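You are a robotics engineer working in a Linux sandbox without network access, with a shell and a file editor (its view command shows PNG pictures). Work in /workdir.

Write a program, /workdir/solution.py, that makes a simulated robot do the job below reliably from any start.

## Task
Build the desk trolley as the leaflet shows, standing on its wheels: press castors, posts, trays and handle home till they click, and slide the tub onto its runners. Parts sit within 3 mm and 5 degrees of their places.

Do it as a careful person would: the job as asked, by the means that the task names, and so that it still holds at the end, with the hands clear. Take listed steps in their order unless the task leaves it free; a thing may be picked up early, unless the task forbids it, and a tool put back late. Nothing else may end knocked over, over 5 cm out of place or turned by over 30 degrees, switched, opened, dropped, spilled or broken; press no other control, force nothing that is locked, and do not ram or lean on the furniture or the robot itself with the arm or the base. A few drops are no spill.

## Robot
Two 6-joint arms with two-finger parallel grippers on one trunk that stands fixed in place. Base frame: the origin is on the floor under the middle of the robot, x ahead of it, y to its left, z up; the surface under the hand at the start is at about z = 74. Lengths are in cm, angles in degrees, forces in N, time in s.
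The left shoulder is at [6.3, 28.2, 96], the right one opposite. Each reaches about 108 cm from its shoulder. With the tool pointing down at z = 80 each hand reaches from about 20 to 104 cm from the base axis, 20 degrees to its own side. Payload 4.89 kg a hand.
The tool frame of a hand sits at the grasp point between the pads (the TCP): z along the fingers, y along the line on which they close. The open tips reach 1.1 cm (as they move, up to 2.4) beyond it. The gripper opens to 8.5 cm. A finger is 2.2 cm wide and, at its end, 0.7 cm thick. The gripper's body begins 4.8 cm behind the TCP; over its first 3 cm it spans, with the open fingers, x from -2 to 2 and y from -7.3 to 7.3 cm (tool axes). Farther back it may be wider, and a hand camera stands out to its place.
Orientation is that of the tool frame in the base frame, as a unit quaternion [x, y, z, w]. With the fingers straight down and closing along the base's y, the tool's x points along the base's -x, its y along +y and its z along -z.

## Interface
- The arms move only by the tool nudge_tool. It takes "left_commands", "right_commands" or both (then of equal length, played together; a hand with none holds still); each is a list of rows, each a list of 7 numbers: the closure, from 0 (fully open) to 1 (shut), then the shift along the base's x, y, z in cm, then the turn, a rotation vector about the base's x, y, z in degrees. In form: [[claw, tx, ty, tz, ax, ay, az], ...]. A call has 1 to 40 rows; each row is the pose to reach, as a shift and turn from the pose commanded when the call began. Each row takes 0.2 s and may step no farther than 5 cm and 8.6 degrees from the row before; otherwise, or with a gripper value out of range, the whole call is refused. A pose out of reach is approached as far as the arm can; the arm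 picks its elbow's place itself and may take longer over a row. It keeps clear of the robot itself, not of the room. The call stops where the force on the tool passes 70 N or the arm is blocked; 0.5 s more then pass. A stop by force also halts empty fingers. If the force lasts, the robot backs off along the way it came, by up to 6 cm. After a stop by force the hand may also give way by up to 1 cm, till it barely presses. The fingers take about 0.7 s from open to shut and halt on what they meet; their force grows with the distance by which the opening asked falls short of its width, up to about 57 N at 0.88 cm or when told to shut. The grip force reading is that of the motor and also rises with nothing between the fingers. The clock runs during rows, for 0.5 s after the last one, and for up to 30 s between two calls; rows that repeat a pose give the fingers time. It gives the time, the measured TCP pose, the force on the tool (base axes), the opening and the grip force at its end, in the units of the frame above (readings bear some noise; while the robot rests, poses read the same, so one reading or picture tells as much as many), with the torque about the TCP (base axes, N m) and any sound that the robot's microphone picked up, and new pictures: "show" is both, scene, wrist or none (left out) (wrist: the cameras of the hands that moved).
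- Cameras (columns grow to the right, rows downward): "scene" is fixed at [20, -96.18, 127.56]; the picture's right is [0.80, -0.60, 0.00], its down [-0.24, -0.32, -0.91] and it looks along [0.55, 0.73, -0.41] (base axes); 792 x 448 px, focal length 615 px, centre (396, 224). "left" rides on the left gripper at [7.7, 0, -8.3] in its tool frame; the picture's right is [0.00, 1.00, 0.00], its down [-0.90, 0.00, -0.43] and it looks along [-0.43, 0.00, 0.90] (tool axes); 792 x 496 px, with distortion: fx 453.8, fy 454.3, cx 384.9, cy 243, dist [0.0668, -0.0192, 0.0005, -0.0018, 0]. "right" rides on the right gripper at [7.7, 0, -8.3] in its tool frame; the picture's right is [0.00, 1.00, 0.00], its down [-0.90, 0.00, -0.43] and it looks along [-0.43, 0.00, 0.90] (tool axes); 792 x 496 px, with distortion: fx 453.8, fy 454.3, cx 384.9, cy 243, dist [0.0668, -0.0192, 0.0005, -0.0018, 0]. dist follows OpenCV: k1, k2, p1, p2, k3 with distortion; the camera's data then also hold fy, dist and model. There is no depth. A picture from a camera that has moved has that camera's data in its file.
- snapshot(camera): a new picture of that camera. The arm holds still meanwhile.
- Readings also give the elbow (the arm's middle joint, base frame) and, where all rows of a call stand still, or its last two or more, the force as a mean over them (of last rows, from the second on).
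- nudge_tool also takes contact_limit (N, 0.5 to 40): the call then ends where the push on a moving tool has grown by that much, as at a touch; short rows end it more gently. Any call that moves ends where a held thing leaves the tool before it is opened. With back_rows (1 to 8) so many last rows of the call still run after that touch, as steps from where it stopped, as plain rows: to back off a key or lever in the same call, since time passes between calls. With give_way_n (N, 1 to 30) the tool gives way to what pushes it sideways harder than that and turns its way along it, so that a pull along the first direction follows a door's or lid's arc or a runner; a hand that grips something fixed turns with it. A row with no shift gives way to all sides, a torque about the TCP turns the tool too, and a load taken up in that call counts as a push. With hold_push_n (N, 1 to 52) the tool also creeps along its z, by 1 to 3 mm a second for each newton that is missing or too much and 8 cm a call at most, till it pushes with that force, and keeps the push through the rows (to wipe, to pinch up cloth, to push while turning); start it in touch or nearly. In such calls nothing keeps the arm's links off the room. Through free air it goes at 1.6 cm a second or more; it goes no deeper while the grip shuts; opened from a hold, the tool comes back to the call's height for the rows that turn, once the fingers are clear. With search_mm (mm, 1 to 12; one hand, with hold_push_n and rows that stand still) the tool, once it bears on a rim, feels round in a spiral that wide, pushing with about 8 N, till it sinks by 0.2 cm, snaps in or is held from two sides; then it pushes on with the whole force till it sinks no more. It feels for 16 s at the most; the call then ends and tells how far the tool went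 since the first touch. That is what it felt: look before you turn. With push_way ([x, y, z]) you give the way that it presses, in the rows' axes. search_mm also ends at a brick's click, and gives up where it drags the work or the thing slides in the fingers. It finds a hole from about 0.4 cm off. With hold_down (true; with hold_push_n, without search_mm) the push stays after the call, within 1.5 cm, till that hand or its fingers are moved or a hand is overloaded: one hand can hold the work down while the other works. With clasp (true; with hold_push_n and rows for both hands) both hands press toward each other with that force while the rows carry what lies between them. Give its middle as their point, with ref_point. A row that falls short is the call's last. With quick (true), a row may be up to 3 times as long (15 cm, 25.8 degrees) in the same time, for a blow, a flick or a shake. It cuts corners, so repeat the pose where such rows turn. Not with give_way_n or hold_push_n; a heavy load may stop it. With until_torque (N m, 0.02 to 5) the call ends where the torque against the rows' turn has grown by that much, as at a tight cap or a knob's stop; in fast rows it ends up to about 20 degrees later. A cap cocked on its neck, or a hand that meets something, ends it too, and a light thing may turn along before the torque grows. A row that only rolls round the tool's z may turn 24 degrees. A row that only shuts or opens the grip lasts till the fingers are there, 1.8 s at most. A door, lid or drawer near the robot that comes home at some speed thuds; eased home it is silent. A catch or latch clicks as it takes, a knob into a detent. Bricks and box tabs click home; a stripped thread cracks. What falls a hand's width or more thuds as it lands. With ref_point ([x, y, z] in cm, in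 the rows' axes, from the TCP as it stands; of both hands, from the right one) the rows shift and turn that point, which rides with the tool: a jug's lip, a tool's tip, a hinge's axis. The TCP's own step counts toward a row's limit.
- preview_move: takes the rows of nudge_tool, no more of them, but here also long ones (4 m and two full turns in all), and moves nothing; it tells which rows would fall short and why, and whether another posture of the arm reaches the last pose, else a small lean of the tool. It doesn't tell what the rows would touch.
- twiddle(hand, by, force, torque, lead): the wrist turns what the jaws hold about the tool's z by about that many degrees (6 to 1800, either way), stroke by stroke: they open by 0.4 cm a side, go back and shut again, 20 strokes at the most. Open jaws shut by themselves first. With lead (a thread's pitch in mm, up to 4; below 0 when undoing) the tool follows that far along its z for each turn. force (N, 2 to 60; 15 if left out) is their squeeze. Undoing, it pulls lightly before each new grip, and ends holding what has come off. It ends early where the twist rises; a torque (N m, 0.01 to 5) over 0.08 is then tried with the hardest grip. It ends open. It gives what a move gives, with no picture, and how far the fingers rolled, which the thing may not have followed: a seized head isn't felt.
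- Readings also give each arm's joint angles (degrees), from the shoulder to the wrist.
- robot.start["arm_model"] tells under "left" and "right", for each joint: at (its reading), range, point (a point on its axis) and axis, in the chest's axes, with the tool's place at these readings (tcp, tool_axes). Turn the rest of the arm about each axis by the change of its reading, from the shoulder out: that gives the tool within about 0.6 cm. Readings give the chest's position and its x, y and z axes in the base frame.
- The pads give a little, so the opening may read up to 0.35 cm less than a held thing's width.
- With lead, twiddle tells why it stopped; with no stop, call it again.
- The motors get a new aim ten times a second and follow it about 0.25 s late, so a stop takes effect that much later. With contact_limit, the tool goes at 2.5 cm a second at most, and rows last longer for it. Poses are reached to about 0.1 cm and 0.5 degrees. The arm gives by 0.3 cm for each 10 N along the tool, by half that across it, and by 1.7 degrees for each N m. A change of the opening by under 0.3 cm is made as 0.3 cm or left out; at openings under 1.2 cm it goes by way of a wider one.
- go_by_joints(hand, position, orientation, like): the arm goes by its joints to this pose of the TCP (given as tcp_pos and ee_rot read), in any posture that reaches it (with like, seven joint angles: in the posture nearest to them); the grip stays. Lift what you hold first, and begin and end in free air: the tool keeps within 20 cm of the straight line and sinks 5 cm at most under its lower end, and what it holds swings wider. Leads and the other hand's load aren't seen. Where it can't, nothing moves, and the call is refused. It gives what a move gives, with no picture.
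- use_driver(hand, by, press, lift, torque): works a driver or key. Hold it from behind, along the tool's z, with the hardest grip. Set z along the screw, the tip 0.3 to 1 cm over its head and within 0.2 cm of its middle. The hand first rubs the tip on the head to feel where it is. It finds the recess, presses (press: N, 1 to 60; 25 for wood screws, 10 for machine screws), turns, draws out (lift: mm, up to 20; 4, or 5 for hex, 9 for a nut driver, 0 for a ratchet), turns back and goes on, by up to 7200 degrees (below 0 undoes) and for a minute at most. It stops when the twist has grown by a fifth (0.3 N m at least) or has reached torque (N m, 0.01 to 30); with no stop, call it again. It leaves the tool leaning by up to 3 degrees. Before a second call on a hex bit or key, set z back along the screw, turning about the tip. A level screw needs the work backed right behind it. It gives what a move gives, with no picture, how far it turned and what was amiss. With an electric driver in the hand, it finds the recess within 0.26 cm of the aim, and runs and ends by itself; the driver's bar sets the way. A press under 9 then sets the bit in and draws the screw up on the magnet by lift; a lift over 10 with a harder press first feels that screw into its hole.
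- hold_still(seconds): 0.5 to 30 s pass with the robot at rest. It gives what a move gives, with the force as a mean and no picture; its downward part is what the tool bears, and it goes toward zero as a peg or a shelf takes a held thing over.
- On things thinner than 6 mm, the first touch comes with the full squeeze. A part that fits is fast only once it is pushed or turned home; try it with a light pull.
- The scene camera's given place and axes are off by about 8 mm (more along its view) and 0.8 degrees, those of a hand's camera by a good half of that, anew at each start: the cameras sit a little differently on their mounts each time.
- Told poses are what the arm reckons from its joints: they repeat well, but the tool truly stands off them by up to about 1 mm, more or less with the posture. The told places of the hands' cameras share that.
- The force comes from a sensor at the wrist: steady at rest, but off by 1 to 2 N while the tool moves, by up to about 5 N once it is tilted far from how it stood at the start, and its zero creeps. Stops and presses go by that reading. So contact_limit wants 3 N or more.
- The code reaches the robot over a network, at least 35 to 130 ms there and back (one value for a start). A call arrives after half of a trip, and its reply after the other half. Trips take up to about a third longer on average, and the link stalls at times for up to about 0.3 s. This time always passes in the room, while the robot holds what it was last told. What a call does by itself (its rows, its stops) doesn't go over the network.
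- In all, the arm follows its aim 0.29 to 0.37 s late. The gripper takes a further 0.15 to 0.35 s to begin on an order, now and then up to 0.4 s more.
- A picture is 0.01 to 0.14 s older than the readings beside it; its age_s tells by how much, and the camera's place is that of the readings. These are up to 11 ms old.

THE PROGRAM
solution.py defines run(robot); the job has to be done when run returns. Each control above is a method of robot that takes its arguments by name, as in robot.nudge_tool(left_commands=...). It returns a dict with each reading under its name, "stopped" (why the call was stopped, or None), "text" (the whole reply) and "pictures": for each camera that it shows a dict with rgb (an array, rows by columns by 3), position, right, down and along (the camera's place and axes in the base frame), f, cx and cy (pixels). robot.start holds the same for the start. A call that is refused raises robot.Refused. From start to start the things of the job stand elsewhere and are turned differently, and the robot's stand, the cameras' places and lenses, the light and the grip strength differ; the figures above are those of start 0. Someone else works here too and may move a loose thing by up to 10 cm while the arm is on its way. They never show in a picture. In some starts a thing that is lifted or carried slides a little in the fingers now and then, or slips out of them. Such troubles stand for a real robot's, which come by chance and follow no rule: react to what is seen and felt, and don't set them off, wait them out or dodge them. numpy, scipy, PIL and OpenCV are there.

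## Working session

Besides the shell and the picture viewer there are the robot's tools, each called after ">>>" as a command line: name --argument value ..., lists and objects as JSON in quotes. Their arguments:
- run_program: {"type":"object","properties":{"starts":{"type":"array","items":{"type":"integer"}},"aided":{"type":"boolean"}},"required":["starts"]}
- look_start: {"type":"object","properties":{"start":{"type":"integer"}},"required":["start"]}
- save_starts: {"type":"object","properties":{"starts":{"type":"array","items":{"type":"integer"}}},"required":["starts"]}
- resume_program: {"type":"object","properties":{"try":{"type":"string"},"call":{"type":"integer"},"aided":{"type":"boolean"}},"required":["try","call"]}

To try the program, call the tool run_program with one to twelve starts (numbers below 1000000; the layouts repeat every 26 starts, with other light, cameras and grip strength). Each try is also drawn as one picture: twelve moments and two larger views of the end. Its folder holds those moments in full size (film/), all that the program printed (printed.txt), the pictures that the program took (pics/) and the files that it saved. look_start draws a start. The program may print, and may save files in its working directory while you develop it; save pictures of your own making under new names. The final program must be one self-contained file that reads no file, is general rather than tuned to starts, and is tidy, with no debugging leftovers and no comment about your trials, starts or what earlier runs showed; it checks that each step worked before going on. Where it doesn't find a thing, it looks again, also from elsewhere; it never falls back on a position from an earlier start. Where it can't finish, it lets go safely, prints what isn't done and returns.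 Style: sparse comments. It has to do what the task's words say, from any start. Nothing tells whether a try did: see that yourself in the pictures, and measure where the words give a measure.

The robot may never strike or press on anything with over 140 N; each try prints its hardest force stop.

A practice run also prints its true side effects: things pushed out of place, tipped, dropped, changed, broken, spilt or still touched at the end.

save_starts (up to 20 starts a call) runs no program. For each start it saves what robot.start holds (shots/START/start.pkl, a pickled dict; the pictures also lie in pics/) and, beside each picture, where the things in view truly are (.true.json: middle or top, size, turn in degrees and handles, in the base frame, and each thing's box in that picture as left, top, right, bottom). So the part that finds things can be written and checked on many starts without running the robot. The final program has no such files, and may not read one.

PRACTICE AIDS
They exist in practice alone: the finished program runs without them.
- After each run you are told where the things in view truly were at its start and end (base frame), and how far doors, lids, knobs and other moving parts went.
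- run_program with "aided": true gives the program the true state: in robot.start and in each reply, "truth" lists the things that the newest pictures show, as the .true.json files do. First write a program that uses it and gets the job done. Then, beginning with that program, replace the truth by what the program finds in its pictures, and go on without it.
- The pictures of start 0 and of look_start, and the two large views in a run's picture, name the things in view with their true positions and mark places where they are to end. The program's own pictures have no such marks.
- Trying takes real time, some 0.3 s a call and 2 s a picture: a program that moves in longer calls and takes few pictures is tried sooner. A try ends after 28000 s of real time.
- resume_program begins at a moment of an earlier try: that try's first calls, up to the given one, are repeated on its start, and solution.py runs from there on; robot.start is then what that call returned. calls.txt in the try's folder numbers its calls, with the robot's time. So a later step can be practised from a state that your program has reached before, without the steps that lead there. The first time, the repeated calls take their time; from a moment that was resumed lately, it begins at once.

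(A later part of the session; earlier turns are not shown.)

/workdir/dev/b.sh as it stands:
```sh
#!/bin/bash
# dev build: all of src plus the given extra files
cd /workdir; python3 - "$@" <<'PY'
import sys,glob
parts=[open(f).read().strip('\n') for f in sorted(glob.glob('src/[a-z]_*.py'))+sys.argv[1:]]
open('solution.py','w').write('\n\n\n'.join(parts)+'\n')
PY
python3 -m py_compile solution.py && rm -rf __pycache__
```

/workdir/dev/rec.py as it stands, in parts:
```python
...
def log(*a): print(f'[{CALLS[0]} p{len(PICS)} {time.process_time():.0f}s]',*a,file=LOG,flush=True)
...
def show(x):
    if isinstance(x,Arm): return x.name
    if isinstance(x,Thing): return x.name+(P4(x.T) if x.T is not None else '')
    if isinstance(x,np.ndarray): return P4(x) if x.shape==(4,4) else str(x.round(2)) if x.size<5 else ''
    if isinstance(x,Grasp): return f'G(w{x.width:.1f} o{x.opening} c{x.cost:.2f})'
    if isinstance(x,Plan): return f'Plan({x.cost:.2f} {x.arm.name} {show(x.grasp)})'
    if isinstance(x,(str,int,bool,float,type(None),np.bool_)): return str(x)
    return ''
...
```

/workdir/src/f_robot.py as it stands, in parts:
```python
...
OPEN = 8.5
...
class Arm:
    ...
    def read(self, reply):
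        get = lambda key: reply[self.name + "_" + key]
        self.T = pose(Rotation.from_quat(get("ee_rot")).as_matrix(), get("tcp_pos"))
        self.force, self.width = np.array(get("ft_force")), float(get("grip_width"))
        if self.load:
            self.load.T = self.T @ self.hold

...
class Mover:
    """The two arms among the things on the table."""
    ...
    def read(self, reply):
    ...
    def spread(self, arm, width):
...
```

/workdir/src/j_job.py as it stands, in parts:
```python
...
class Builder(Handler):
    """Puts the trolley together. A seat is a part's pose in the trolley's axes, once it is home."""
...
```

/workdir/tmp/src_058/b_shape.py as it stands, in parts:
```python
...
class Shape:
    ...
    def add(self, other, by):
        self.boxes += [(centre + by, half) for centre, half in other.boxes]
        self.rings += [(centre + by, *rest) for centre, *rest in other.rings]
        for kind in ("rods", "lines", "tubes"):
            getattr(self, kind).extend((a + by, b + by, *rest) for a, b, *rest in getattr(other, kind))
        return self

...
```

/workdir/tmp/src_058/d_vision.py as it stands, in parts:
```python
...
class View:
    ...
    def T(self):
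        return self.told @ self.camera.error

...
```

```bash
cd /workdir; cat > dev/drop2.py <<'E'
# practice only: lets go of parts while they are carried, to exercise the recovery
DROPS={'post':0.6}; ROLLED=0.5
DROPPED=set(); RNG=[]; FUSE=[None]
_take=Builder.take
def take(self,arm,thing,grasp):
    _take(self,arm,thing,grasp)
    if not RNG: RNG.append(np.random.default_rng(int(abs(arm.T[:3,3].sum())*1000))); RNG.append(RNG[0].random()<ROLLED); log('ROLLED',RNG[1])
    self.rolled|=RNG[1]; FUSE[0]=None
    if STEP[0] not in DROPPED:
        DROPPED.add(STEP[0])
        if RNG[0].random()<DROPS.get(thing.name,0): FUSE[0]=int(RNG[0].integers(2,18))
Builder.take=take
_f2=Builder.follow
def follow(self,arm,poses,**k):
    poses=list(poses)
    if FUSE[0] is not None and arm.load and not k:
        if FUSE[0]<len(poses)-1:
            n=FUSE[0]; FUSE[0]=None; thing=arm.load; w=arm.width
            if n: _f2(self,arm,poses[:n])
            log('DROP',show(thing)); arm.claw=1-(w+1.2)/OPEN
            _f2(self,arm,poses[n:n+3]); self.spread(arm,0); log('   still held?',arm.width)
            return _f2(self,arm,poses[n+3:])
        FUSE[0]-=len(poses)-1
    return _f2(self,arm,poses,**k)
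Builder.follow=follow
_m2=Builder.measure
def measure(self,*a,**k): FUSE[0]=None; return _m2(self,*a,**k)
Builder.measure=measure
TRUTH={}
_look2=Mover.look
def look(self,arm):
    v=_look2(self,arm)
    for t in self.robot.last.get('truth') or []:
        if t.get('centre') is not None: TRUTH[t['name'],tuple(np.round(t['centre']))]=t
    return v
Mover.look=look
_rec=Builder.recover
def recover(self):
    TRUTH.clear()
    try: _rec(self)
    finally:
        ts=[(n.split()[-1],t['centre'],t.get('yaw'),t.get('tilt')) for (n,_),t in TRUTH.items()]
        log('     TRUE posts',sum(t[0]=='post' for t in ts),[t for t in ts if t[0]=='base' or t[0] in DROPS and not (t[0]=='post' and (t[3] or 0)<3 and min(abs(t[1][2]-z) for z in (79.5,85.4,95.5))<0.3)])
Builder.recover=recover
E
dev/b.sh dev/rec.py dev/drop2.py
```

```text
(no output)
```

>>> run_program --starts '[286,288,289,290,291,297,298,299,302,304,307,311]' --aided true

```text
start 286: the program ran to its end; ended at 2219 s after 1197 calls; force stops 0; side effects: none; picture: runs/060_start286/film.png
truly, at the start (base frame, cm): desk trolley base middle [81.5, -11.5, 75.3], turned -90.0 degrees; small hanging tub middle [68.2, -46.8, 75.8], turned -91.0 degrees; small castor middle [65.5, -22.8, 74.7], turned -5.0 degrees; small castor middle [68.9, -17.8, 74.7], turned -5.0 degrees; small castor middle [84.4, -33.4, 74.7], turned 143.0 degrees; small castor middle [63.6, -16.3, 74.7], turned -46.0 degrees; short post middle [64.3, 33.3, 79.5], turned -92.0 degrees; short post middle [64.1, 28.3, 79.5], turned -92.0 degrees; short post middle [63.9, 23.3, 79.5], turned -92.0 degrees; short post middle [63.7, 18.3, 79.5], turned -92.0 degrees; desk trolley shelf middle [92.6, 27.0, 75.3],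 turned -26.0 degrees; desk trolley top middle [93.9, -50.8, 75.8], turned 162.0 degrees; small push handle middle [74.6, 7.1, 78.3], turned -94.0 degrees; short post middle [69.7, 33.1, 79.5], turned -92.0 degrees; short post middle [69.5, 28.1, 79.5], turned -92.0 degrees; short post middle [69.3, 23.1, 79.5], turned -92.0 degrees
truly, at the end (base frame, cm): desk trolley base middle [79.1, -11.1, 80.4], turned -91.0 degrees; small hanging tub middle [79.0, -10.9, 97.0], turned 89.0 degrees; small castor middle [73.5, -1.8, 78.2], turned 138.0 degrees; small castor middle [73.2, -20.2, 78.2], turned -133.0 degrees; short post middle [84.7, -20.3, 95.5], turned -119.0 degrees; short post middle [84.9, -1.9, 95.5], turned -42.0 degrees; short post middle [84.9, -2.0, 85.4], turned -121.0 degrees; short post middle [73.5, -1.8, 85.4], turned 35.0 degrees; desk trolley shelf middle [79.1, -11.1, 90.5], turned -91.0 degrees; desk trolley top middle [79.1, -11.1, 100.1], turned -91.0 degrees; small push handle middle [78.9, -21.5, 104.4], turned -91.0 degrees; short post middle [73.3, -20.2, 95.5], turned -165.0 degrees; short post middle [73.5, -1.8, 95.5], turned -123.0 degrees; short post middle [73.2, -20.2, 85.4], turned -33.0 degrees; short post middle [84.6, -20.3, 85.4], turned -1.0 degrees; castor block middle [69.5, -32.0, 74.8], turned -90.0 degrees
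the castor or the trolley is not where it was
the post slipped out of the fingers
the post slipped out of the fingers
the post slipped out of the fingers
The trolley is built.

start 288: the program ran to its end; ended at 1805 s after 1010 calls; force stops 0; side effects: none; picture: runs/060_start288/film.png
truly, at the start (base frame, cm): desk trolley base middle [86.5, -21.5, 75.3], turned -90.0 degrees; small hanging tub middle [73.9, -60.9, 75.8], turned 111.0 degrees; small castor middle [85.5, -45.8, 74.7], turned 86.0 degrees; small castor middle [72.9, -15.9, 74.7], turned -122.0 degrees; small castor middle [68.6, -31.7, 74.7], turned 49.0 degrees; short post middle [70.9, 20.6, 79.5], turned -95.0 degrees; short post middle [70.4, 15.6, 79.5], turned -95.0 degrees; short post middle [70.0, 10.7, 79.5], turned -95.0 degrees; short post middle [69.5, 5.7, 79.5], turned -95.0 degrees; desk trolley shelf middle [93.0, 21.5, 75.3], turned -101.0 degrees; desk trolley top middle [95.1, -52.9, 75.8], turned 90.0 degrees; small push handle middle [79.9, -4.2, 76.0], turned 110.0 degrees; short post middle [76.2, 20.1, 79.5], turned -95.0 degrees; short post middle [75.8, 15.2, 79.5], turned -95.0 degrees; short post middle [75.4, 10.2, 79.5], turned -95.0 degrees; short post middle [74.9, 5.2, 79.5], turned -95.0 degrees
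truly, at the end (base frame, cm): desk trolley base middle [82.8, -22.2, 80.4], turned -91.0 degrees; small hanging tub middle [73.9, -60.9, 75.8], turned 111.0 degrees; small castor middle [76.9, -31.3, 78.2], turned -146.0 degrees; short post middle [76.9, -31.3, 95.5], turned -79.0 degrees; short post middle [88.3, -31.6, 95.5], turned -34.0 degrees; short post middle [82.5, -8.6, 75.0], turned 80.0 degrees; short post middle [76.9, -31.3, 85.4], turned -163.0 degrees; desk trolley shelf middle [82.8, -22.2, 90.5], turned -92.0 degrees; desk trolley top middle [95.1, -52.9, 75.8], turned 90.0 degrees; small push handle middle [79.7, -4.1, 76.0], turned 111.0 degrees; short post middle [79.3, -11.1, 75.0], turned -96.0 degrees; short post middle [77.3, -12.9, 85.4], turned -24.0 degrees; short post middle [88.7, -13.2, 85.4], turned 66.0 degrees; short post middle [88.3, -31.6, 85.4], turned -127.0 degrees; castor block middle [74.5, -42.0, 74.8], turned -90.0 degrees; small castor hood middle [77.0, -32.0, 76.2], turned to -63.8 degrees (shut 0.0, open 360.0)
truly, parts that move: small castor hood turns from 0 (shut) to 360 (open) degrees: -19.9 at the start, -135.6 to 134.3 on the way, -63.8 at the end
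the post slipped out of the fingers
the post slipped out of the fingers
the post slipped out of the fingers
the post can't be gripped where it lies
the post can't be gripped where it lies
the post can't be gripped where it lies
the post can't be gripped where it lies
the post can't be gripped where it lies
the post can't be gripped where it lies
the post can't be gripped where it lies
Not done: 2 x post, 1 x top, 1 x handle, 1 x tub

start 289: the program ran to its end; ended at 1615 s after 892 calls; force stops 0; side effects: none; picture: runs/060_start289/film.png
truly, at the start (base frame, cm): desk trolley base middle [81.5, -6.5, 75.3], turned -90.0 degrees; small hanging tub middle [69.8, -50.0, 75.8], turned 84.0 degrees; small castor middle [63.5, -6.1, 74.7], turned 136.0 degrees; small castor middle [69.2, -17.7, 74.7], turned -13.0 degrees; small castor middle [94.4, -24.9, 74.7], turned -105.0 degrees; short post middle [66.6, 38.8, 79.5], turned -96.0 degrees; short post middle [66.1, 33.8, 79.5], turned -96.0 degrees; short post middle [65.5, 28.9, 79.5], turned -96.0 degrees; short post middle [64.9, 23.9, 79.5], turned -96.0 degrees; desk trolley shelf middle [91.0, 33.8, 75.3], turned -139.0 degrees; desk trolley top middle [92.1, -41.0, 75.8], turned -17.0 degrees; small push handle middle [95.2, 1.0, 75.7], turned 163.0 degrees; short post middle [72.0, 38.2, 79.5], turned -96.0 degrees; short post middle [71.4, 33.2, 79.5], turned -96.0 degrees; short post middle [70.9, 28.3, 79.5], turned -96.0 degrees; short post middle [70.3, 23.3, 79.5], turned -96.0 degrees
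truly, at the end (base frame, cm): desk trolley base middle [79.2, -4.7, 80.4], turned -89.0 degrees; small hanging tub middle [69.8, -50.0, 75.8], turned 84.0 degrees; small castor middle [73.4, 4.5, 78.2], turned 130.0 degrees; short post middle [83.4, -19.5, 75.0], turned -105.0 degrees; short post middle [73.4, 4.5, 85.4], turned 15.0 degrees; short post middle [84.8, 4.6, 85.4], turned -140.0 degrees; short post middle [85.0, -13.8, 85.4], turned -153.0 degrees; desk trolley shelf middle [79.2, -4.7, 90.5], turned -89.0 degrees; desk trolley top middle [92.1, -41.0, 75.8], turned -17.0 degrees; small push handle middle [93.7, -26.9, 75.7], turned 74.0 degrees; short post middle [85.0, -13.8, 95.5], turned -128.0 degrees; short post middle [79.2, 36.1, 75.0], turned 149.0 degrees; short post middle [73.6, -13.9, 85.4], turned -51.0 degrees; short post middle [76.3, 9.2, 76.8], turned -176.0 degrees; post block middle [68.5, 31.1, 74.9], turned -96.0 degrees; castor block middle [69.5, -27.0, 74.8], turned -90.0 degrees
truly, parts that move: small castor hood turns from 0 (shut) to 360 (open) degrees: -106.5 at the start, -106.5 to 130.4 on the way, -6.6 at the end
the post slipped out of the fingers
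the post slipped out of the fingers
the shelf slipped out of the fingers
the shelf slipped out of the fingers
the post slipped out of the fingers
the post or the trolley is not where it was
there is no free spot for the post
there is no free spot for the post
there is no free spot for the post
there is no free spot for the post
there is no free spot for the post
Not done: 3 x post, 1 x top, 1 x handle, 1 x tub

start 290: the program ran to its end; ended at 1608 s after 886 calls; force stops 0; side effects: dt post2 on the floor; dt post4 on the floor; picture: runs/060_start290/film.png
truly, at the start (base frame, cm): desk trolley base middle [76.5, -1.5, 75.3], turned -90.0 degrees; small hanging tub middle [69.4, -39.2, 75.8], turned 93.0 degrees; small castor middle [58.8, 4.9, 74.7], turned -106.0 degrees; small castor middle [76.0, -18.6, 74.7], turned 54.0 degrees; small castor middle [91.6, -7.5, 74.7], turned 40.0 degrees; small castor middle [58.3, -4.7, 74.7], turned 152.0 degrees; short post middle [59.6, 39.0, 79.5], turned -87.0 degrees; short post middle [59.8, 34.0, 79.5], turned -87.0 degrees; short post middle [60.1, 29.0, 79.5], turned -87.0 degrees; short post middle [60.3, 24.0, 79.5], turned -87.0 degrees; desk trolley shelf middle [84.4, 31.8, 75.3], turned 38.0 degrees; desk trolley top middle [86.9, -33.7, 75.8], turned -92.0 degrees; small push handle middle [66.5, 13.5, 78.3], turned -90.0 degrees; short post middle [65.0, 39.2, 79.5], turned -87.0 degrees; short post middle [65.2, 34.2, 79.5], turned -87.0 degrees; short post middle [65.5, 29.2, 79.5], turned -87.0 degrees
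truly, at the end (base frame, cm): desk trolley base middle [74.1, -1.7, 80.4], turned -89.0 degrees; small hanging tub middle [69.4, -39.2, 75.8], turned 93.0 degrees; small castor middle [68.5, -11.0, 78.2], turned -136.0 degrees; short post middle [68.4, -10.9, 95.5], turned 15.0 degrees; short post middle [79.7, 7.6, 85.4], turned 66.0 degrees; short post middle [38.3, 16.6, 1.0], turned 80.0 degrees; desk trolley shelf middle [74.1, -1.7, 90.5], turned 90.0 degrees; desk trolley top middle [86.9, -33.7, 75.8], turned -92.0 degrees; small push handle middle [66.5, 13.4, 78.3], turned -90.0 degrees; short post middle [79.8, -10.8, 95.5], turned 179.0 degrees; short post middle [68.3, 7.5, 85.4], turned 178.0 degrees; short post middle [68.5, -10.9, 85.4], turned 123.0 degrees; short post middle [79.9, -10.8, 85.4], turned -135.0 degrees; post block middle [62.6, 31.6, 74.9], turned -87.0 degrees; castor block middle [64.5, -22.0, 74.8], turned -90.0 degrees
the post slipped out of the fingers
the post slipped out of the fingers
the post slipped out of the fingers
the post slipped out of the fingers
no post is in view
no post is in view
no post is in view
no post is in view
no post is in view
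no post is in view
no post is in view
Not done: 2 x post, 1 x top, 1 x handle, 1 x tub

start 291: the program ran to its end; ended at 1707 s after 880 calls; force stops 0; side effects: dt post6 on the floor; picture: runs/060_start291/film.png
truly, at the start (base frame, cm): 
truly, at the end (base frame, cm): desk trolley base middle [79.3, -6.5, 80.4], turned -88.0 degrees; small hanging tub middle [72.6, -45.7, 75.8], turned -60.0 degrees; small castor middle [84.8, 2.9, 78.2], turned 54.0 degrees; small castor middle [73.4, 2.6, 78.2], turned 130.0 degrees; small castor middle [73.9, -15.8, 78.2], turned -130.0 degrees; short post middle [85.2, -15.5, 95.5], turned -37.0 degrees; short post middle [73.4, 2.6, 85.4], turned 108.0 degrees; short post middle [84.8, 2.9, 85.4], turned -87.0 degrees; short post middle [77.6, -2.5, 80.5], turned -50.0 degrees; desk trolley shelf middle [79.3, -6.5, 90.5], turned 91.0 degrees; desk trolley top middle [97.0, -40.1, 75.8], turned -173.0 degrees; small push handle middle [91.9, 15.6, 75.7], turned -95.0 degrees; short post middle [68.2, 15.1, 75.0], turned 73.0 degrees; short post middle [73.8, -15.8, 85.4], turned 50.0 degrees; short post middle [85.2, -15.5, 85.4], turned 141.0 degrees; post block middle [70.0, 28.4, 74.9], turned -86.0 degrees
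truly, parts that move: small castor hood turns from 0 (shut) to 360 (open) degrees: 2.2 at the start, -25.4 to 162.6 on the way, -25.4 at the end; small castor wheel turns from 0 (shut) to 360 (open) degrees: 18.1 at the start, 16 to 99.7 on the way, 92 at the end; small castor hood turns from 0 (shut) to 360 (open) degrees: -1.2 at the start, -1.2 to -1.2 on the way, -1.2 at the end; small castor hood turns from 0 (shut) to 360 (open) degrees: 2.5 at the start, 2.5 to 2.5 on the way, 2.5 at the end; small castor hood turns from 0 (shut) to 360 (open) degrees: -13 at the start, -13 to -13 on the way, -13 at the end; small castor hood turns from 0 (shut) to 360 (open) degrees: 3.8 at the start, 3.8 to 3.8 on the way, 3.8 at the end; small castor hood turns from 0 (shut) to 360 (open) degrees: 139.1 at the start, 139.1 to 139.1 on the way, 139.1 at the end; small castor hood turns from 0 (shut) to 360 (open) degrees: -19.9 at the start, -19.9 to -19.9 on the way, -19.9 at the end
the post slipped out of the fingers
the post slipped out of the fingers
the post slipped out of the fingers
the post slipped out of the fingers
the post can't be gripped where it lies
the post can't be gripped where it lies
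the post can't be gripped where it lies
the post can't be gripped where it lies
the post can't be gripped where it lies
the post can't be gripped where it lies
the post can't be gripped where it lies
Not done: 3 x post, 1 x top, 1 x handle, 1 x tub

start 297: the program ran to its end; ended at 1152 s after 637 calls; force stops 0; side effects: none; picture: runs/060_start297/film.png
truly, at the start (base frame, cm): desk trolley base middle [86.5, -6.5, 75.3], turned -90.0 degrees; small hanging tub middle [81.3, -46.9, 75.8], turned -81.0 degrees; small castor middle [73.0, -16.8, 74.7], turned 162.0 degrees; small castor middle [75.6, -6.2, 74.7], turned -92.0 degrees; small castor middle [76.4, -2.2, 74.7], turned -150.0 degrees; short post middle [73.6, 38.6, 79.5], turned -89.0 degrees; short post middle [73.8, 33.6, 79.5], turned -89.0 degrees; short post middle [73.9, 28.6, 79.5], turned -89.0 degrees; short post middle [74.0, 23.6, 79.5], turned -89.0 degrees; desk trolley shelf middle [97.1, 28.4, 75.3], turned -102.0 degrees; desk trolley top middle [105.2, -42.0, 75.8], turned -150.0 degrees; small push handle middle [67.7, 5.1, 75.4], turned -130.0 degrees; short post middle [79.0, 38.7, 79.5], turned -89.0 degrees; short post middle [79.2, 33.7, 79.5], turned -89.0 degrees; short post middle [79.3, 28.7, 79.5], turned -89.0 degrees; short post middle [79.4, 23.7, 79.5], turned -89.0 degrees
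truly, at the end (base frame, cm): desk trolley base middle [93.9, -11.8, 80.4], turned 96.0 degrees; small hanging tub middle [81.3, -46.9, 75.8], turned -81.0 degrees; small castor middle [89.2, -21.6, 78.2], turned -121.0 degrees; short post middle [73.6, 38.6, 79.5], turned -89.0 degrees; short post middle [73.8, 33.6, 79.5], turned -89.0 degrees; short post middle [98.6, -2.1, 85.5], turned -82.0 degrees; short post middle [100.5, -20.4, 85.4], turned -94.0 degrees; desk trolley shelf middle [97.1, 28.4, 75.3], turned -102.0 degrees; desk trolley top middle [105.2, -42.0, 75.8], turned -150.0 degrees; small push handle middle [91.8, 46.7, 75.7], turned 103.0 degrees; short post middle [79.0, 38.7, 79.5], turned -89.0 degrees; short post middle [79.2, 33.7, 79.5], turned -89.0 degrees; short post middle [79.3, 28.7, 79.5], turned -89.0 degrees; short post middle [89.2, -21.7, 85.4], turned -36.0 degrees; post block middle [76.5, 31.2, 74.9], turned -89.0 degrees; castor block middle [74.5, -27.0, 74.8], turned -90.0 degrees
truly, parts that move: small castor hood turns from 0 (shut) to 360 (open) degrees: 0 at the start, -242 to 0 on the way, -37.2 at the end; small castor wheel turns from 0 (shut) to 360 (open) degrees: -1 at the start, -1 to 516.7 on the way, 13.1 at the end; small castor hood turns from 0 (shut) to 360 (open) degrees: -37.2 at the start, -37.2 to -37.2 on the way, -37.2 at the end; small castor hood turns from 0 (shut) to 360 (open) degrees: -241.6 at the start, -241.6 to -241.6 on the way, -241.6 at the end
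the castor slipped out of the fingers
the trolley is not in view
the post can't be reached to press it
the post can't be reached to press it
the post can't be reached to press it
the post can't be reached to press it
the post can't be reached to press it
the post can't be reached to press it
the post can't be reached to press it
Not done: 6 x post, 1 x shelf, 1 x top, 1 x handle, 1 x tub

start 298: the program ran to its end; ended at 1783 s after 971 calls; force stops 0; side effects: none; picture: runs/060_start298/film.png
truly, at the start (base frame, cm): desk trolley base middle [81.5, -6.5, 75.3], turned -90.0 degrees; small hanging tub middle [74.6, -45.2, 75.8], turned -126.0 degrees; small castor middle [64.9, -16.2, 74.7], turned -66.0 degrees; small castor middle [84.0, -25.5, 74.7], turned 87.0 degrees; small castor middle [69.1, -12.3, 74.7], turned -101.0 degrees; small castor middle [69.3, 0.0, 74.7], turned 154.0 degrees; short post middle [71.5, 32.9, 79.5], turned -86.0 degrees; short post middle [71.8, 27.9, 79.5], turned -86.0 degrees; short post middle [72.1, 22.9, 79.5], turned -86.0 degrees; short post middle [72.5, 17.9, 79.5], turned -86.0 degrees; desk trolley shelf middle [90.1, 19.1, 75.3], turned -86.0 degrees; desk trolley top middle [97.8, -36.0, 75.8], turned 77.0 degrees; small push handle middle [70.9, 8.8, 78.3], turned -89.0 degrees; short post middle [76.9, 33.2, 79.5], turned -86.0 degrees; short post middle [77.2, 28.2, 79.5], turned -86.0 degrees; short post middle [77.5, 23.2, 79.5], turned -86.0 degrees
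truly, at the end (base frame, cm): desk trolley base middle [78.8, -6.6, 80.4], turned -90.0 degrees; small hanging tub middle [74.6, -45.2, 75.8], turned -126.0 degrees; small castor middle [73.1, 2.5, 78.2], turned 135.0 degrees; short post middle [73.2, -15.8, 95.5], turned 112.0 degrees; short post middle [84.6, -15.8, 95.5], turned 0.0 degrees; short post middle [84.5, 2.6, 85.4], turned -111.0 degrees; short post middle [84.6, -15.8, 85.4], turned 67.0 degrees; desk trolley shelf middle [78.8, -6.6, 90.5], turned -90.0 degrees; desk trolley top middle [97.8, -36.0, 75.8], turned 77.0 degrees; small push handle middle [70.9, 8.8, 78.3], turned -89.0 degrees; short post middle [84.4, 2.6, 95.5], turned 110.0 degrees; short post middle [73.1, 2.5, 85.4], turned -29.0 degrees; short post middle [73.2, -15.9, 85.4], turned -177.0 degrees; short post middle [76.4, -12.7, 81.6], turned 0.0 degrees; castor block middle [69.5, -27.0, 74.8], turned -90.0 degrees
truly, parts that move: small castor wheel turns from 0 (shut) to 360 (open) degrees: -1 at the start, -1 to -1 on the way, -1 at the end; small castor hood turns from 0 (shut) to 360 (open) degrees: 0 at the start, -106.2 to 124.8 on the way, 124.6 at the end
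the post slipped out of the fingers
the post slipped out of the fingers
the post slipped out of the fingers
the post slipped out of the fingers
the post slipped out of the fingers
no post is in view
no post is in view
no post is in view
no post is in view
no post is in view
no post is in view
no post is in view
Not done: 1 x post, 1 x top, 1 x handle, 1 x tub

start 299: the program ran to its end; ended at 1870 s after 974 calls; force stops 0; side effects: none; picture: runs/060_start299/film.png
truly, at the start (base frame, cm): desk trolley base middle [86.5, -16.5, 75.3], turned -90.0 degrees; small hanging tub middle [73.9, -53.4, 75.8], turned -91.0 degrees; small castor middle [83.6, -32.2, 74.7], turned -125.0 degrees; small castor middle [69.0, -22.9, 74.7], turned -106.0 degrees; small castor middle [72.1, -63.1, 74.7], turned -174.0 degrees; small castor middle [87.7, -31.6, 74.7], turned 74.0 degrees; short post middle [75.3, 24.0, 79.5], turned -103.0 degrees; short post middle [74.2, 19.2, 79.5], turned -103.0 degrees; short post middle [73.1, 14.3, 79.5], turned -103.0 degrees; short post middle [72.0, 9.4, 79.5], turned -103.0 degrees; desk trolley shelf middle [93.2, 19.5, 75.3], turned 93.0 degrees; desk trolley top middle [94.4, -55.3, 75.8], turned 88.0 degrees; small push handle middle [82.3, -0.9, 78.3], turned -89.0 degrees; short post middle [80.5, 22.8, 79.5], turned -103.0 degrees; short post middle [79.4, 18.0, 79.5], turned -103.0 degrees; short post middle [78.3, 13.1, 79.5], turned -103.0 degrees
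truly, at the end (base frame, cm): desk trolley base middle [84.1, -16.1, 80.4], turned -89.0 degrees; small hanging tub middle [73.9, -53.4, 75.8], turned -91.0 degrees; small castor middle [78.5, -25.3, 78.2], turned -133.0 degrees; short post middle [92.8, -1.9, 76.0], turned -72.0 degrees; short post middle [78.3, -6.9, 85.4], turned 35.0 degrees; short post middle [78.5, -25.3, 85.4], turned 16.0 degrees; short post middle [89.9, -25.2, 85.4], turned 151.0 degrees; desk trolley shelf middle [84.1, -16.1, 90.5], turned 91.0 degrees; desk trolley top middle [94.4, -55.3, 75.8], turned 88.0 degrees; small push handle middle [82.3, -0.9, 78.3], turned -89.0 degrees; short post middle [89.9, -25.3, 95.5], turned 173.0 degrees; short post middle [89.7, -6.8, 85.4], turned -25.0 degrees; short post middle [82.3, -21.9, 80.5], turned -130.0 degrees; short post middle [85.6, -3.5, 75.0], turned 92.0 degrees; castor block middle [74.5, -37.0, 74.8], turned -90.0 degrees
truly, parts that move: small castor wheel turns from 0 (shut) to 360 (open) degrees: 0.5 at the start, -1.9 to 82.6 on the way, 40.5 at the end; small castor hood turns from 0 (shut) to 360 (open) degrees: -0 at the start, -112.6 to 100.9 on the way, -94.9 at the end; small castor hood turns from 0 (shut) to 360 (open) degrees: 30.4 at the start, 30.4 to 30.4 on the way, 30.4 at the end; small castor hood turns from 0 (shut) to 360 (open) degrees: -14.5 at the start, -14.5 to -14.5 on the way, -14.5 at the end; small castor hood turns from 0 (shut) to 360 (open) degrees: -111.3 at the start, -111.3 to -111.2 on the way, -111.3 at the end; small castor hood turns from 0 (shut) to 360 (open) degrees: -3.6 at the start, -3.6 to -3.5 on the way, -3.6 at the end; small castor hood turns from 0 (shut) to 360 (open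) degrees: 37.1 at the start, 37.1 to 37.1 on the way, 37.1 at the end; small castor hood turns from 0 (shut) to 360 (open) degrees: -105 at the start, -105 to -105 on the way, -105 at the end
the fingers missed the castor
the post slipped out of the fingers
the post slipped out of the fingers
the post slipped out of the fingers
the post slipped out of the fingers
the post slipped out of the fingers
the post can't be gripped where it lies
the post can't be gripped where it lies
the post can't be gripped where it lies
the post can't be gripped where it lies
the post can't be gripped where it lies
the post can't be gripped where it lies
Not done: 3 x post, 1 x top, 1 x handle, 1 x tub

start 302: the program ran to its end; ended at 1713 s after 901 calls; force stops 0; side effects: none; picture: runs/060_start302/film.png
truly, at the start (base frame, cm): desk trolley base middle [81.5, -11.5, 75.3], turned -90.0 degrees; small hanging tub middle [70.8, -52.1, 75.8], turned -101.0 degrees; small castor middle [69.5, -15.7, 74.7], turned 103.0 degrees; small castor middle [69.1, -4.8, 74.7], turned 105.0 degrees; small castor middle [62.0, -38.4, 74.7], turned -87.0 degrees; small castor middle [98.6, -12.6, 74.7], turned 139.0 degrees; short post middle [69.0, 30.2, 79.5], turned -82.0 degrees; short post middle [69.6, 25.2, 79.5], turned -82.0 degrees; short post middle [70.3, 20.3, 79.5], turned -82.0 degrees; short post middle [71.0, 15.3, 79.5], turned -82.0 degrees; desk trolley shelf middle [94.6, 28.6, 75.3], turned 22.0 degrees; desk trolley top middle [91.3, -46.0, 75.8], turned 112.0 degrees; small push handle middle [78.4, 4.7, 78.3], turned -86.0 degrees; short post middle [74.3, 30.9, 79.5], turned -82.0 degrees; short post middle [75.0, 25.9, 79.5], turned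 -82.0 degrees; short post middle [75.7, 21.0, 79.5], turned -82.0 degrees
truly, at the end (base frame, cm): desk trolley base middle [78.9, -11.1, 80.4], turned -91.0 degrees; small hanging tub middle [70.8, -52.1, 75.8], turned -101.0 degrees; small castor middle [73.3, -1.8, 78.2], turned 142.0 degrees; small castor middle [84.5, -20.4, 78.2], turned -41.0 degrees; short post middle [84.7, -1.9, 95.5], turned -21.0 degrees; short post middle [76.2, -12.8, 90.6], turned -25.0 degrees; short post middle [84.7, -2.0, 85.4], turned -39.0 degrees; short post middle [73.1, -20.2, 85.4], turned 98.0 degrees; desk trolley shelf middle [78.9, -11.1, 90.5], turned 89.0 degrees; desk trolley top middle [91.3, -46.0, 75.8], turned 112.0 degrees; small push handle middle [78.4, 4.7, 78.3], turned -86.0 degrees; short post middle [73.0, -20.2, 95.5], turned 86.0 degrees; short post middle [84.5, -20.4, 95.5], turned -116.0 degrees; short post middle [73.3, -1.8, 85.4], turned -120.0 degrees; short post middle [84.5, -20.3, 85.4], turned 139.0 degrees; castor block middle [69.5, -32.0, 74.8], turned -90.0 degrees
the castor slipped out of the fingers
the post slipped out of the fingers
the post slipped out of the fingers
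the post slipped out of the fingers
no post is in view
no post is in view
no post is in view
no post is in view
no post is in view
no post is in view
no post is in view
Not done: 1 x post, 1 x top, 1 x handle, 1 x tub

start 304: the program ran to its end; ended at 1867 s after 1076 calls; force stops 0; side effects: none; picture: runs/060_start304/film.png
truly, at the start (base frame, cm): desk trolley base middle [81.5, -11.5, 75.3], turned -90.0 degrees; small hanging tub middle [73.2, -50.0, 75.8], turned -88.0 degrees; small castor middle [79.3, -33.7, 74.7], turned -97.0 degrees; small castor middle [65.5, -13.0, 74.7], turned 63.0 degrees; small castor middle [63.9, -6.4, 74.7], turned 16.0 degrees; small castor middle [68.5, -20.6, 74.7], turned 92.0 degrees; short post middle [67.1, 28.2, 79.5], turned -100.0 degrees; short post middle [66.3, 23.2, 79.5], turned -100.0 degrees; short post middle [65.5, 18.3, 79.5], turned -100.0 degrees; short post middle [64.6, 13.4, 79.5], turned -100.0 degrees; desk trolley shelf middle [92.6, 24.6, 75.3], turned -149.0 degrees; desk trolley top middle [92.0, -49.7, 75.8], turned 79.0 degrees; small push handle middle [96.7, -10.6, 75.7], turned -163.0 degrees; short post middle [72.5, 27.3, 79.5], turned -100.0 degrees; short post middle [71.6, 22.3, 79.5], turned -100.0 degrees; short post middle [70.8, 17.4, 79.5], turned -100.0 degrees
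truly, at the end (base frame, cm): desk trolley base middle [78.6, -11.4, 80.4], turned -90.0 degrees; small hanging tub middle [73.2, -50.0, 75.8], turned -88.0 degrees; small castor middle [84.4, -2.2, 78.2], turned 54.0 degrees; small castor middle [84.3, -20.6, 78.2], turned -47.0 degrees; small castor middle [73.0, -2.1, 78.2], turned 139.0 degrees; short post middle [73.0, -2.1, 85.4], turned -26.0 degrees; short post middle [72.9, -20.5, 85.4], turned -113.0 degrees; short post middle [84.3, -20.6, 85.4], turned -70.0 degrees; desk trolley shelf middle [78.6, -11.4, 90.5], turned -90.0 degrees; desk trolley top middle [92.0, -49.7, 75.8], turned 79.0 degrees; small push handle middle [88.8, -31.7, 75.7], turned 92.0 degrees; short post middle [84.4, -2.2, 85.4], turned 144.0 degrees; short post middle [75.9, 9.6, 75.5], turned 98.0 degrees; castor block middle [69.5, -32.0, 74.8], turned -90.0 degrees; post block middle [68.6, 20.3, 74.9], turned -100.0 degrees
truly, parts that move: small castor wheel turns from 0 (shut) to 360 (open) degrees: -0.2 at the start, -1 to -0.2 on the way, -1 at the end; small castor hood turns from 0 (shut) to 360 (open) degrees: -92.9 at the start, -92.9 to 137.4 on the way, 137.4 at the end
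the post slipped out of the fingers
the post slipped out of the fingers
the post slipped out of the fingers
the post slipped out of the fingers
the post can't be gripped where it lies
the post can't be gripped where it lies
the post can't be gripped where it lies
the post can't be gripped where it lies
the post can't be gripped where it lies
the post can't be gripped where it lies
the post can't be gripped where it lies
Not done: 2 x post, 1 x top, 1 x handle, 1 x tub

start 307: the program ran to its end; ended at 1701 s after 934 calls; force stops 0; side effects: none; picture: runs/060_start307/film.png
truly, at the start (base frame, cm): desk trolley base middle [86.5, -21.5, 75.3], turned -90.0 degrees; small hanging tub middle [78.6, -57.2, 75.8], turned 92.0 degrees; small castor middle [84.0, -43.9, 74.7], turned 122.0 degrees; small castor middle [97.5, -14.0, 74.7], turned -35.0 degrees; small castor middle [88.1, -39.6, 74.7], turned -134.0 degrees; small castor middle [68.7, -20.1, 74.7], turned 91.0 degrees; short post middle [74.6, 20.9, 79.5], turned -95.0 degrees; short post middle [74.2, 15.9, 79.5], turned -95.0 degrees; short post middle [73.8, 11.0, 79.5], turned -95.0 degrees; short post middle [73.3, 6.0, 79.5], turned -95.0 degrees; desk trolley shelf middle [91.6, 15.0, 75.3], turned -92.0 degrees; desk trolley top middle [101.5, -51.2, 75.8], turned -64.0 degrees; small push handle middle [86.5, -5.7, 75.9], turned 96.0 degrees; short post middle [80.0, 20.5, 79.5], turned -95.0 degrees; short post middle [79.6, 15.5, 79.5], turned -95.0 degrees; short post middle [79.1, 10.5, 79.5], turned -95.0 degrees
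truly, at the end (base frame, cm): desk trolley base middle [83.6, -21.4, 80.4], turned -90.0 degrees; small hanging tub middle [78.6, -57.2, 75.8], turned 92.0 degrees; small castor middle [77.8, -30.6, 78.2], turned -143.0 degrees; short post middle [87.5, -7.4, 75.0], turned 110.0 degrees; short post middle [89.3, -12.3, 85.4], turned -95.0 degrees; short post middle [77.8, -30.6, 85.4], turned 176.0 degrees; short post middle [89.2, -30.7, 85.4], turned 136.0 degrees; desk trolley shelf middle [83.6, -21.4, 90.5], turned -90.0 degrees; desk trolley top middle [101.5, -51.2, 75.8], turned -64.0 degrees; small push handle middle [77.8, 31.6, 74.9], turned 97.0 degrees; short post middle [77.9, -12.2, 85.4], turned -157.0 degrees; short post middle [89.2, -30.7, 95.5], turned -27.0 degrees; short post middle [85.0, 0.2, 75.0], turned -92.0 degrees; short post middle [79.8, -25.8, 80.5], turned 20.0 degrees; castor block middle [74.5, -42.0, 74.8], turned -90.0 degrees; small castor hood middle [77.4, -31.2, 76.2], turned to -13.2 degrees (shut 0.0, open 360.0)
truly, parts that move: small castor hood turns from 0 (shut) to 360 (open) degrees: -13.2 at the start, -13.2 to -13.2 on the way, -13.2 at the end
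the post slipped out of the fingers
the post slipped out of the fingers
the post slipped out of the fingers
the post slipped out of the fingers
the post slipped out of the fingers
the post can't be gripped where it lies
the post can't be gripped where it lies
the post can't be gripped where it lies
the post can't be gripped where it lies
the post can't be gripped where it lies
the post can't be gripped where it lies
the post can't be gripped where it lies
Not done: 3 x post, 1 x top, 1 x handle, 1 x tub

start 311: the program ran to its end; ended at 1522 s after 854 calls; force stops 0; side effects: none; picture: runs/060_start311/film.png
truly, at the start (base frame, cm): desk trolley base middle [86.5, -16.5, 75.3], turned -90.0 degrees; small hanging tub middle [76.7, -53.6, 75.8], turned 10.0 degrees; small castor middle [71.2, -20.8, 74.7], turned -144.0 degrees; small castor middle [98.4, -11.3, 74.7], turned -15.0 degrees; small castor middle [67.3, -24.7, 74.7], turned 133.0 degrees; small castor middle [96.8, -31.2, 74.7], turned -28.0 degrees; short post middle [76.3, 29.3, 79.5], turned -100.0 degrees; short post middle [75.5, 24.4, 79.5], turned -100.0 degrees; short post middle [74.6, 19.4, 79.5], turned -100.0 degrees; short post middle [73.8, 14.5, 79.5], turned -100.0 degrees; desk trolley shelf middle [98.9, 17.8, 75.3], turned -177.0 degrees; desk trolley top middle [100.5, -53.6, 75.8], turned -50.0 degrees; small push handle middle [72.4, -7.9, 75.7], turned 45.0 degrees; short post middle [81.6, 28.4, 79.5], turned -100.0 degrees; short post middle [80.8, 23.5, 79.5], turned -100.0 degrees; short post middle [80.0, 18.5, 79.5], turned -100.0 degrees
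truly, at the end (base frame, cm): desk trolley base middle [83.8, -16.2, 80.4], turned -90.0 degrees; small hanging tub middle [76.7, -53.6, 75.8], turned 10.0 degrees; small castor middle [78.1, -25.4, 78.2], turned -141.0 degrees; small castor middle [78.1, -7.0, 78.2], turned 140.0 degrees; short post middle [89.5, -7.0, 95.5], turned -72.0 degrees; short post middle [89.5, -25.4, 95.5], turned -87.0 degrees; short post middle [89.5, -7.0, 85.4], turned -57.0 degrees; short post middle [89.5, -25.4, 85.4], turned 148.0 degrees; desk trolley shelf middle [83.8, -16.2, 90.5], turned 90.0 degrees; desk trolley top middle [100.5, -53.6, 75.8], turned -50.0 degrees; small push handle middle [87.4, 35.4, 75.7], turned 60.0 degrees; short post middle [78.1, -25.4, 95.5], turned -11.0 degrees; short post middle [78.1, -7.0, 85.4], turned -128.0 degrees; short post middle [78.1, -25.4, 85.4], turned 171.0 degrees; short post middle [79.3, -15.8, 80.5], turned -176.0 degrees; castor block middle [74.5, -37.0, 74.8], turned -90.0 degrees
truly, parts that move: small castor wheel turns from 0 (shut) to 360 (open) degrees: -0.2 at the start, -0.2 to 107.1 on the way, 50.9 at the end; small castor hood turns from 0 (shut) to 360 (open) degrees: 0 at the start, -102.5 to 115.5 on the way, 109.4 at the end; small castor hood turns from 0 (shut) to 360 (open) degrees: -8.3 at the start, -8.3 to -5.5 on the way, -6.5 at the end; small castor hood turns from 0 (shut) to 360 (open) degrees: -17.9 at the start, -19.4 to -14.5 on the way, -19.4 at the end; small castor hood turns from 0 (shut) to 360 (open) degrees: -3.3 at the start, -3.3 to -3.3 on the way, -3.3 at the end; small castor hood turns from 0 (shut) to 360 (open) degrees: 108.1 at the start, 106.8 to 109.4 on the way, 109.4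 at the end; small castor hood turns from 0 (shut) to 360 (open) degrees: -91.6 at the start, -91.6 to -90.8 on the way, -90.8 at the end; small castor hood turns from 0 (shut) to 360 (open) degrees: 11.3 at the start, 11.3 to 13.2 on the way, 13.2 at the end
the post slipped out of the fingers
the fingers didn't get to the shelf
the post slipped out of the fingers
no post is in view
no post is in view
no post is in view
no post is in view
no post is in view
no post is in view
no post is in view
Not done: 1 x post, 1 x top, 1 x handle, 1 x tub
```

```bash
cd /workdir; python3 - <<'E'
import re,glob
for f in sorted(glob.glob('runs/060_*/log.txt')):
    L=open(f).read().split('\n'); print(f[5:17],[l.split()[-1] for l in L if 'ROLLED' in l]); old=set(); step=0
    for i,l in enumerate(L):
        if '== step' in l: step=l.split()[5]
        if 'DROP' in l:
            t=next(x for x in L[i:] if 'TRUE' in x); s=next(x for x in L[i:] if 'take_stock ->' in x)
            ps=re.findall(r"\('post', \[([^\]]*)\], ([-\d.]+|None), ([-\d.]+|None)",t); new=[p for p in ps if p[0] not in old]; old|={p[0] for p in ps}
            print('  s',step,l.split('DROP post')[1].split(' y')[0],'->',[(p[0],p[2]) for p in new],'found',s.split(']')[-1].split()[-1] if 0 else s.split()[-1])
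E
```

```text
060_start286 ['True']
  s 7 (68.30 -0.41 86.34 -> [('69.3, -5.3, 78.9', '0')] found 6
  s 9 (69.63 28.00 85.00 -> [('69.3, -5.3, 78.8', '0'), ('68.5, 28.4, 76.8', '90')] found 5
  s 11 (64.19 28.15 87.90 -> [('68.1, 19.3, 76.8', '90')] found 4
060_start288 ['True']
  s 7 (69.49 5.71 78.37 -> [] found 7
  s 9 (74.95 -5.35 84.98 -> [('81.9, -12.0, 75.0', '90')] found 4
  s 12 (75.83 -4.84 95.22 -> [('82.5, -8.6, 75.0', '90'), ('79.3, -11.1, 75.0', '90')] found 2
060_start289 ['True']
  s 6 (73.33 14.98 84.89 -> [('76.3, 9.2, 76.8', '90')] found 8
  s 9 (71.30 32.83 84.99 -> [('79.7, 35.8, 75.0', '90')] found 5
  s 12 (67.43 24.45 84.50 -> [('65.9, 31.4, 76.8', '90'), ('79.2, 36.1, 75.0', '90')] found 3
060_start290 ['False']
  s 7 (61.93 16.04 84.95 -> [('38.3, 16.6, 1.0', '90')] found 6
  s 9 (64.98 21.62 85.05 -> [('65.5, 20.2, 78.9', '0')] found 4
  s 11 (59.84 34.00 89.96 -> [('30.1, 37.5, 1.0', '90')] found 2
  s 12 (60.02 36.28 88.29 -> [('60.7, 32.5, 80.7', '0')] found 1
060_start291 ['False']
  s 6 (72.96 20.96 79.75 -> [] found 8
  s 7 (71.97 -9.99 88.08 -> [('76.6, -2.2, 80.5', '90')] found 6
  s 9 (72.62 5.50 85.01 -> [('76.9, -2.0, 80.5', '90'), ('0.5, 43.2, 1.0', '90')] found 3
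  s 11 (73.59 31.02 95.21 -> [('77.5, -2.3, 80.5', '90'), ('68.2, 15.1, 75.0', '90')] found 2
060_start297 ['True']
060_start298 ['False']
  s 6 (82.38 -6.72 85.07 -> [('76.1, -12.5, 81.6', '73')] found 7
  s 8 (74.33 18.38 85.00 -> [('75.3, 17.5, 80.7', '0'), ('76.4, -12.5, 81.6', '73')] found 5
  s 12 (76.83 33.18 91.76 -> [('69.1, 54.2, 74.6', '90'), ('76.3, -12.7, 81.6', '73')] found 2
  s 13 (65.46 54.24 101.80 -> [('98.5, 47.2, 75.0', '90'), ('76.4, -12.7, 81.6', '73')] found 1
060_start299 ['False']
  s 6 (78.32 -1.23 85.32 -> [('85.6, -3.2, 75.0', '90')] found 8
  s 7 (77.47 -11.76 87.14 -> [('81.7, -21.9, 80.5', '90')] found 6
  s 9 (74.39 13.18 85.15 -> [('74.9, 11.5, 80.7', '0'), ('82.0, -21.9, 80.5', '90')] found 4
  s 11 (76.72 18.51 92.54 -> [('72.0, 14.7, 76.8', '90'), ('82.4, -21.9, 80.5', '90')] found 3
  s 12 (76.88 9.11 101.30 -> [('92.8, -1.9, 76.0', '74'), ('82.3, -21.9, 80.5', '90'), ('85.6, -3.5, 75.0', '90')] found 2
060_start302 ['False']
  s 8 (75.67 20.93 85.00 -> [('75.0, 26.6, 79.6', '9'), ('75.1, 23.1, 79.6', '30')] found 6
  s 11 (76.57 2.07 95.12 -> [('76.2, -12.7, 90.6', '90')] found 3
  s 12 (74.00 25.04 92.57 -> [('76.2, -12.8, 90.6', '90'), ('73.7, 19.9, 80.7', '0')] found 2
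060_start304 ['True']
  s 6 (69.91 12.51 82.40 -> [('75.7, 9.9, 75.5', '97')] found 8
  s 7 (70.52 11.67 85.03 -> [('71.2, 0.4, 75.0', '90')] found 7
  s 9 (66.37 23.13 78.51 -> [('75.7, 9.8, 75.5', '97')] found 5
  s 11 (73.78 13.84 95.13 -> [('127.3, 42.4, 75.0', '90'), ('71.4, 0.1, 75.0', '90'), ('75.9, 9.6, 75.5', '96')] found 3
060_start307 ['False']
  s 6 (83.37 -13.65 85.04 -> [('86.9, -22.8, 80.5', '90')] found 7
  s 7 (77.68 1.63 85.19 -> [('85.0, 0.2, 75.0', '90'), ('86.8, -22.7, 80.5', '90')] found 6
  s 8 (82.48 6.41 84.98 -> [('80.2, 10.3, 76.8', '90'), ('79.6, -25.8, 80.5', '90')] found 5
  s 9 (80.00 20.46 79.69 -> [('79.6, -25.9, 80.5', '90')] found 4
  s 11 (77.15 1.83 95.36 -> [('87.5, -7.4, 75.0', '90'), ('80.1, 10.3, 76.8', '90'), ('79.8, -25.9, 80.5', '90')] found 3
060_start311 ['False']
  s 6 (83.44 -4.53 85.03 -> [('79.1, -15.9, 80.5', '90')] found 7
  s 13 (77.12 25.44 95.23 -> [('66.7, 24.9, 75.0', '90'), ('79.3, -15.8, 80.5', '90')] found 1
```

```bash
cd /workdir; awk '/== step 5/{f=1} f' runs/060_start297/log.txt | grep -v -E 'inspect|close|TRUE' | cut -c1-200 | head -62
```

```text
[264 p66 102s] == step 5 wall 743
[264 p66 102s] turn_over
[264 p66 102s] carry_base  
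[264 p66 102s] drag_to_edge
[264 p66 102s] clear_away handle(69.25 7.38 75.75 y-129.6 t124.4) lane(0.00 0.00 0.00 y0.0 t0.0)
[279 p70 104s]    approach -> left handle(69.29 7.30 75.88 y-130.1 t124.8) G(w2.0 o3.4 c0.14) tool (73.70 3.73 77.35 y-123.5 t173.6) pics [69] scores [0.78]
[282 p70 104s] put_aside left  None
[282 p70 104s] set_down left (92.48 44.04 76.47 y94.9 t124.8)
[286 p70 104s]    relax (86.87 43.44 78.02 y101.0 t174.1) [ 0.8 -0.7  1.2] True
[289 p70 105s] drag 
[296 p71 105s]    approach -> right base(86.66 -6.48 76.59 y89.6 t179.7) G(w6.0 o6.0 c0.00) tool (86.66 -6.46 79.09 y89.7 t179.5) pics [70] scores [0.91]
[304 p72 105s]    locate_trolley -> base(67.74 -6.60 76.64 y89.6 t180.0) pics [71] scores [0.96]
[304 p72 105s] carry_base  
[314 p73 106s]    approach -> left base(67.74 -6.56 76.55 y89.5 t179.9) G(w2.5 o4.6 c0.00) tool (61.19 -6.45 75.29 y-90.9 t89.7) pics [72] scores [0.86]
[318 p73 106s] set_down left (75.20 -6.60 79.08 y-90.0 t0.0)
[323 p73 107s]    relax (68.72 -6.63 80.39 y90.3 t90.3) [ 0.3 -2.6  0.3] True
[325 p73 107s]    heard: thud
[328 p74 109s] !! locate_trolley the trolley is not in view pics [73] scores [0.14]
[328 p74 109s] recover
[356 p86 119s]    take_stock -> base(93.61 -11.95 79.08 y-84.2 t0.0) shelf(97.03 28.40 74.00 y78.0 t0.0) top(105.13 -42.04 75.08 y-149.9 t0.1) tub(81.26 -46.94 74.02 y98.9 t0.1) handle(92.22 43.92 76.
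[356 p86 119s] turn_over
[356 p86 119s] == step 6 wall 869
[356 p86 119s] mount_post [9.2 5.7 0. ] 0
[364 p87 121s]    approach -> right post(73.98 23.53 75.74 y-0.5 t0.5) G(w2.0 o3.6 c0.17) tool (74.05 23.57 83.11 y-165.5 t160.7) pics [86] scores [0.78]
[373 p89 122s]    measure -> post(100.27 -20.52 84.81 y-10.5 t0.9) base(93.67 -11.91 79.05 y-84.4 t0.0) hold [2.58 0.06 7.08]  pics [87, 88] scores [0.76, 0.77]
[377 p89 122s]    dip [ 0.05 -0.02  0.33] [ 0.  -0.6  0. ]
[377 p89 122s]    insert -> [ 0.05 -0.02  0.33] [ 0.  -0.6  0. ] tool (100.38 -20.57 89.53 y-173.2 t160.4)
[377 p89 122s]    relax (100.38 -20.57 89.53 y-173.2 t160.4) [ 0.  -0.6  0. ] False
[380 p89 122s] poke post(100.24 -20.50 81.66 y-9.4 t0.0) [0.   0.   8.55] 
[380 p89 122s] steady left  
[387 p90 122s]    approach -> left base(93.72 -11.88 79.15 y-83.9 t0.1) G(w0.6 o3.0 c0.61) tool (86.81 -9.09 82.79 y96.2 t155.2) pics [89] scores [0.73]
[391 p92 123s]    steady -> base(93.63 -11.91 79.05 y-84.4 t0.0) pics [91] scores [0.68]
[398 p93 123s]    approach -> right post(100.35 -20.49 81.68 y-8.9 t0.1) G(w0.0 o0.0 c1.00) tool (99.46 -21.05 93.47 y-143.7 t155.1) pics [92] scores [0.74]
[403 p93 123s]    heard: snap
[403 p93 123s]    relax (99.46 -21.08 92.71 y-143.5 t154.5) [-1.5  1.  14.8] True
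[407 p93 123s] == step 7 wall 945
[407 p93 123s] mount_post [ 9.2 -5.7  0. ] 0
[415 p94 124s]    approach -> right post(79.50 23.71 75.72 y-1.1 t0.6) G(w2.0 o3.6 c0.00) tool (79.54 23.74 83.11 y-165.8 t150.8) pics [93] scores [0.77]
[424 p96 125s]    measure -> post(88.75 -21.61 85.06 y51.5 t0.6) base(93.64 -11.95 79.09 y-84.2 t0.2) hold [3.69 0.   6.38]  pics [94, 95] scores [0.76, 0.77]
[428 p96 125s]    dip [0.08 0.03 0.6 ] [0.1 0.6 6.4]
[428 p96 125s]    insert -> [0.08 0.03 0.6 ] [0.1 0.6 6.4] tool (88.96 -21.73 89.62 y-114.3 t149.4)
[428 p96 125s]    relax (88.96 -21.73 89.62 y-114.3 t149.4) [0.1 0.6 6.4] False
[431 p96 125s] poke post(88.89 -21.69 81.65 y50.8 t0.2) [0.   0.   8.55] 
[431 p96 125s] steady left  
[437 p97 126s]    approach -> left base(93.79 -11.82 79.14 y-84.1 t0.3) G(w0.6 o3.0 c0.61) tool (86.98 -8.98 82.82 y96.2 t154.8) pics [96] scores [0.69]
[441 p99 126s]    steady -> base(93.71 -11.90 79.08 y-83.8 t0.2) pics [98] scores [0.64]
[447 p100 126s]    approach -> right post(89.28 -21.43 81.64 y51.0 t0.2) G(w0.0 o0.0 c0.00) tool (89.27 -21.51 93.29 y-129.1 t179.7) pics [99] scores [0.75]
[451 p100 126s]    heard: snap
[451 p100 126s]    relax (89.32 -21.50 92.56 y-129.1 t179.5) [-0.5  0.5 11.2] True
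[455 p100 126s] == step 8 wall 1019
[455 p100 126s] mount_post [-9.2  5.7  0. ] 0
[463 p101 127s]    approach -> right post(73.97 28.55 75.70 y0.2 t0.5) G(w2.0 o3.6 c0.00) tool (74.02 28.58 83.13 y-164.3 t150.5) pics [100] scores [0.81]
[473 p103 129s]    measure -> post(98.33 -2.16 85.19 y5.9 t0.7) base(93.90 -11.87 79.06 y-83.6 t0.2) hold [3.67 0.11 6.35]  pics [101, 102] scores [0.71, 0.78]
[476 p103 129s]    dip [-0.01  0.01  0.31] [-0.4  0.   0.5]
[476 p103 129s]    insert -> [-0.01  0.01  0.31] [-0.4  0.   0.5] tool (98.64 -2.08 89.27 y-157.9 t150.6)
[476 p103 129s]    relax (98.64 -2.08 89.27 y-157.9 t150.6) [-0.4  0.   0.5] False
[479 p103 129s] poke post(98.55 -2.08 81.63 y6.4 t0.2) [0.   0.   8.55] 
[479 p103 129s] !! poke the post can't be reached to press it pics [101, 102] scores [0.71, 0.78]
[479 p103 129s] recover
[506 p115 136s]    take_stock -> base(93.84 -11.86 79.11 y-83.8 t0.1) shelf(97.07 28.42 74.00 y78.0 t0.0) top(105.15 -42.04 75.09 y-149.9 t0.1) tub(81.26 -46.88 74.05 y98.9 t0.1) handle(92.40 43.79 76
[506 p115 136s] mount_post [-9.2  5.7  0. ] 0
[506 p115 136s] poke post(98.53 -2.13 81.61 y6.7 t0.1) [0.   0.   8.55] 
```

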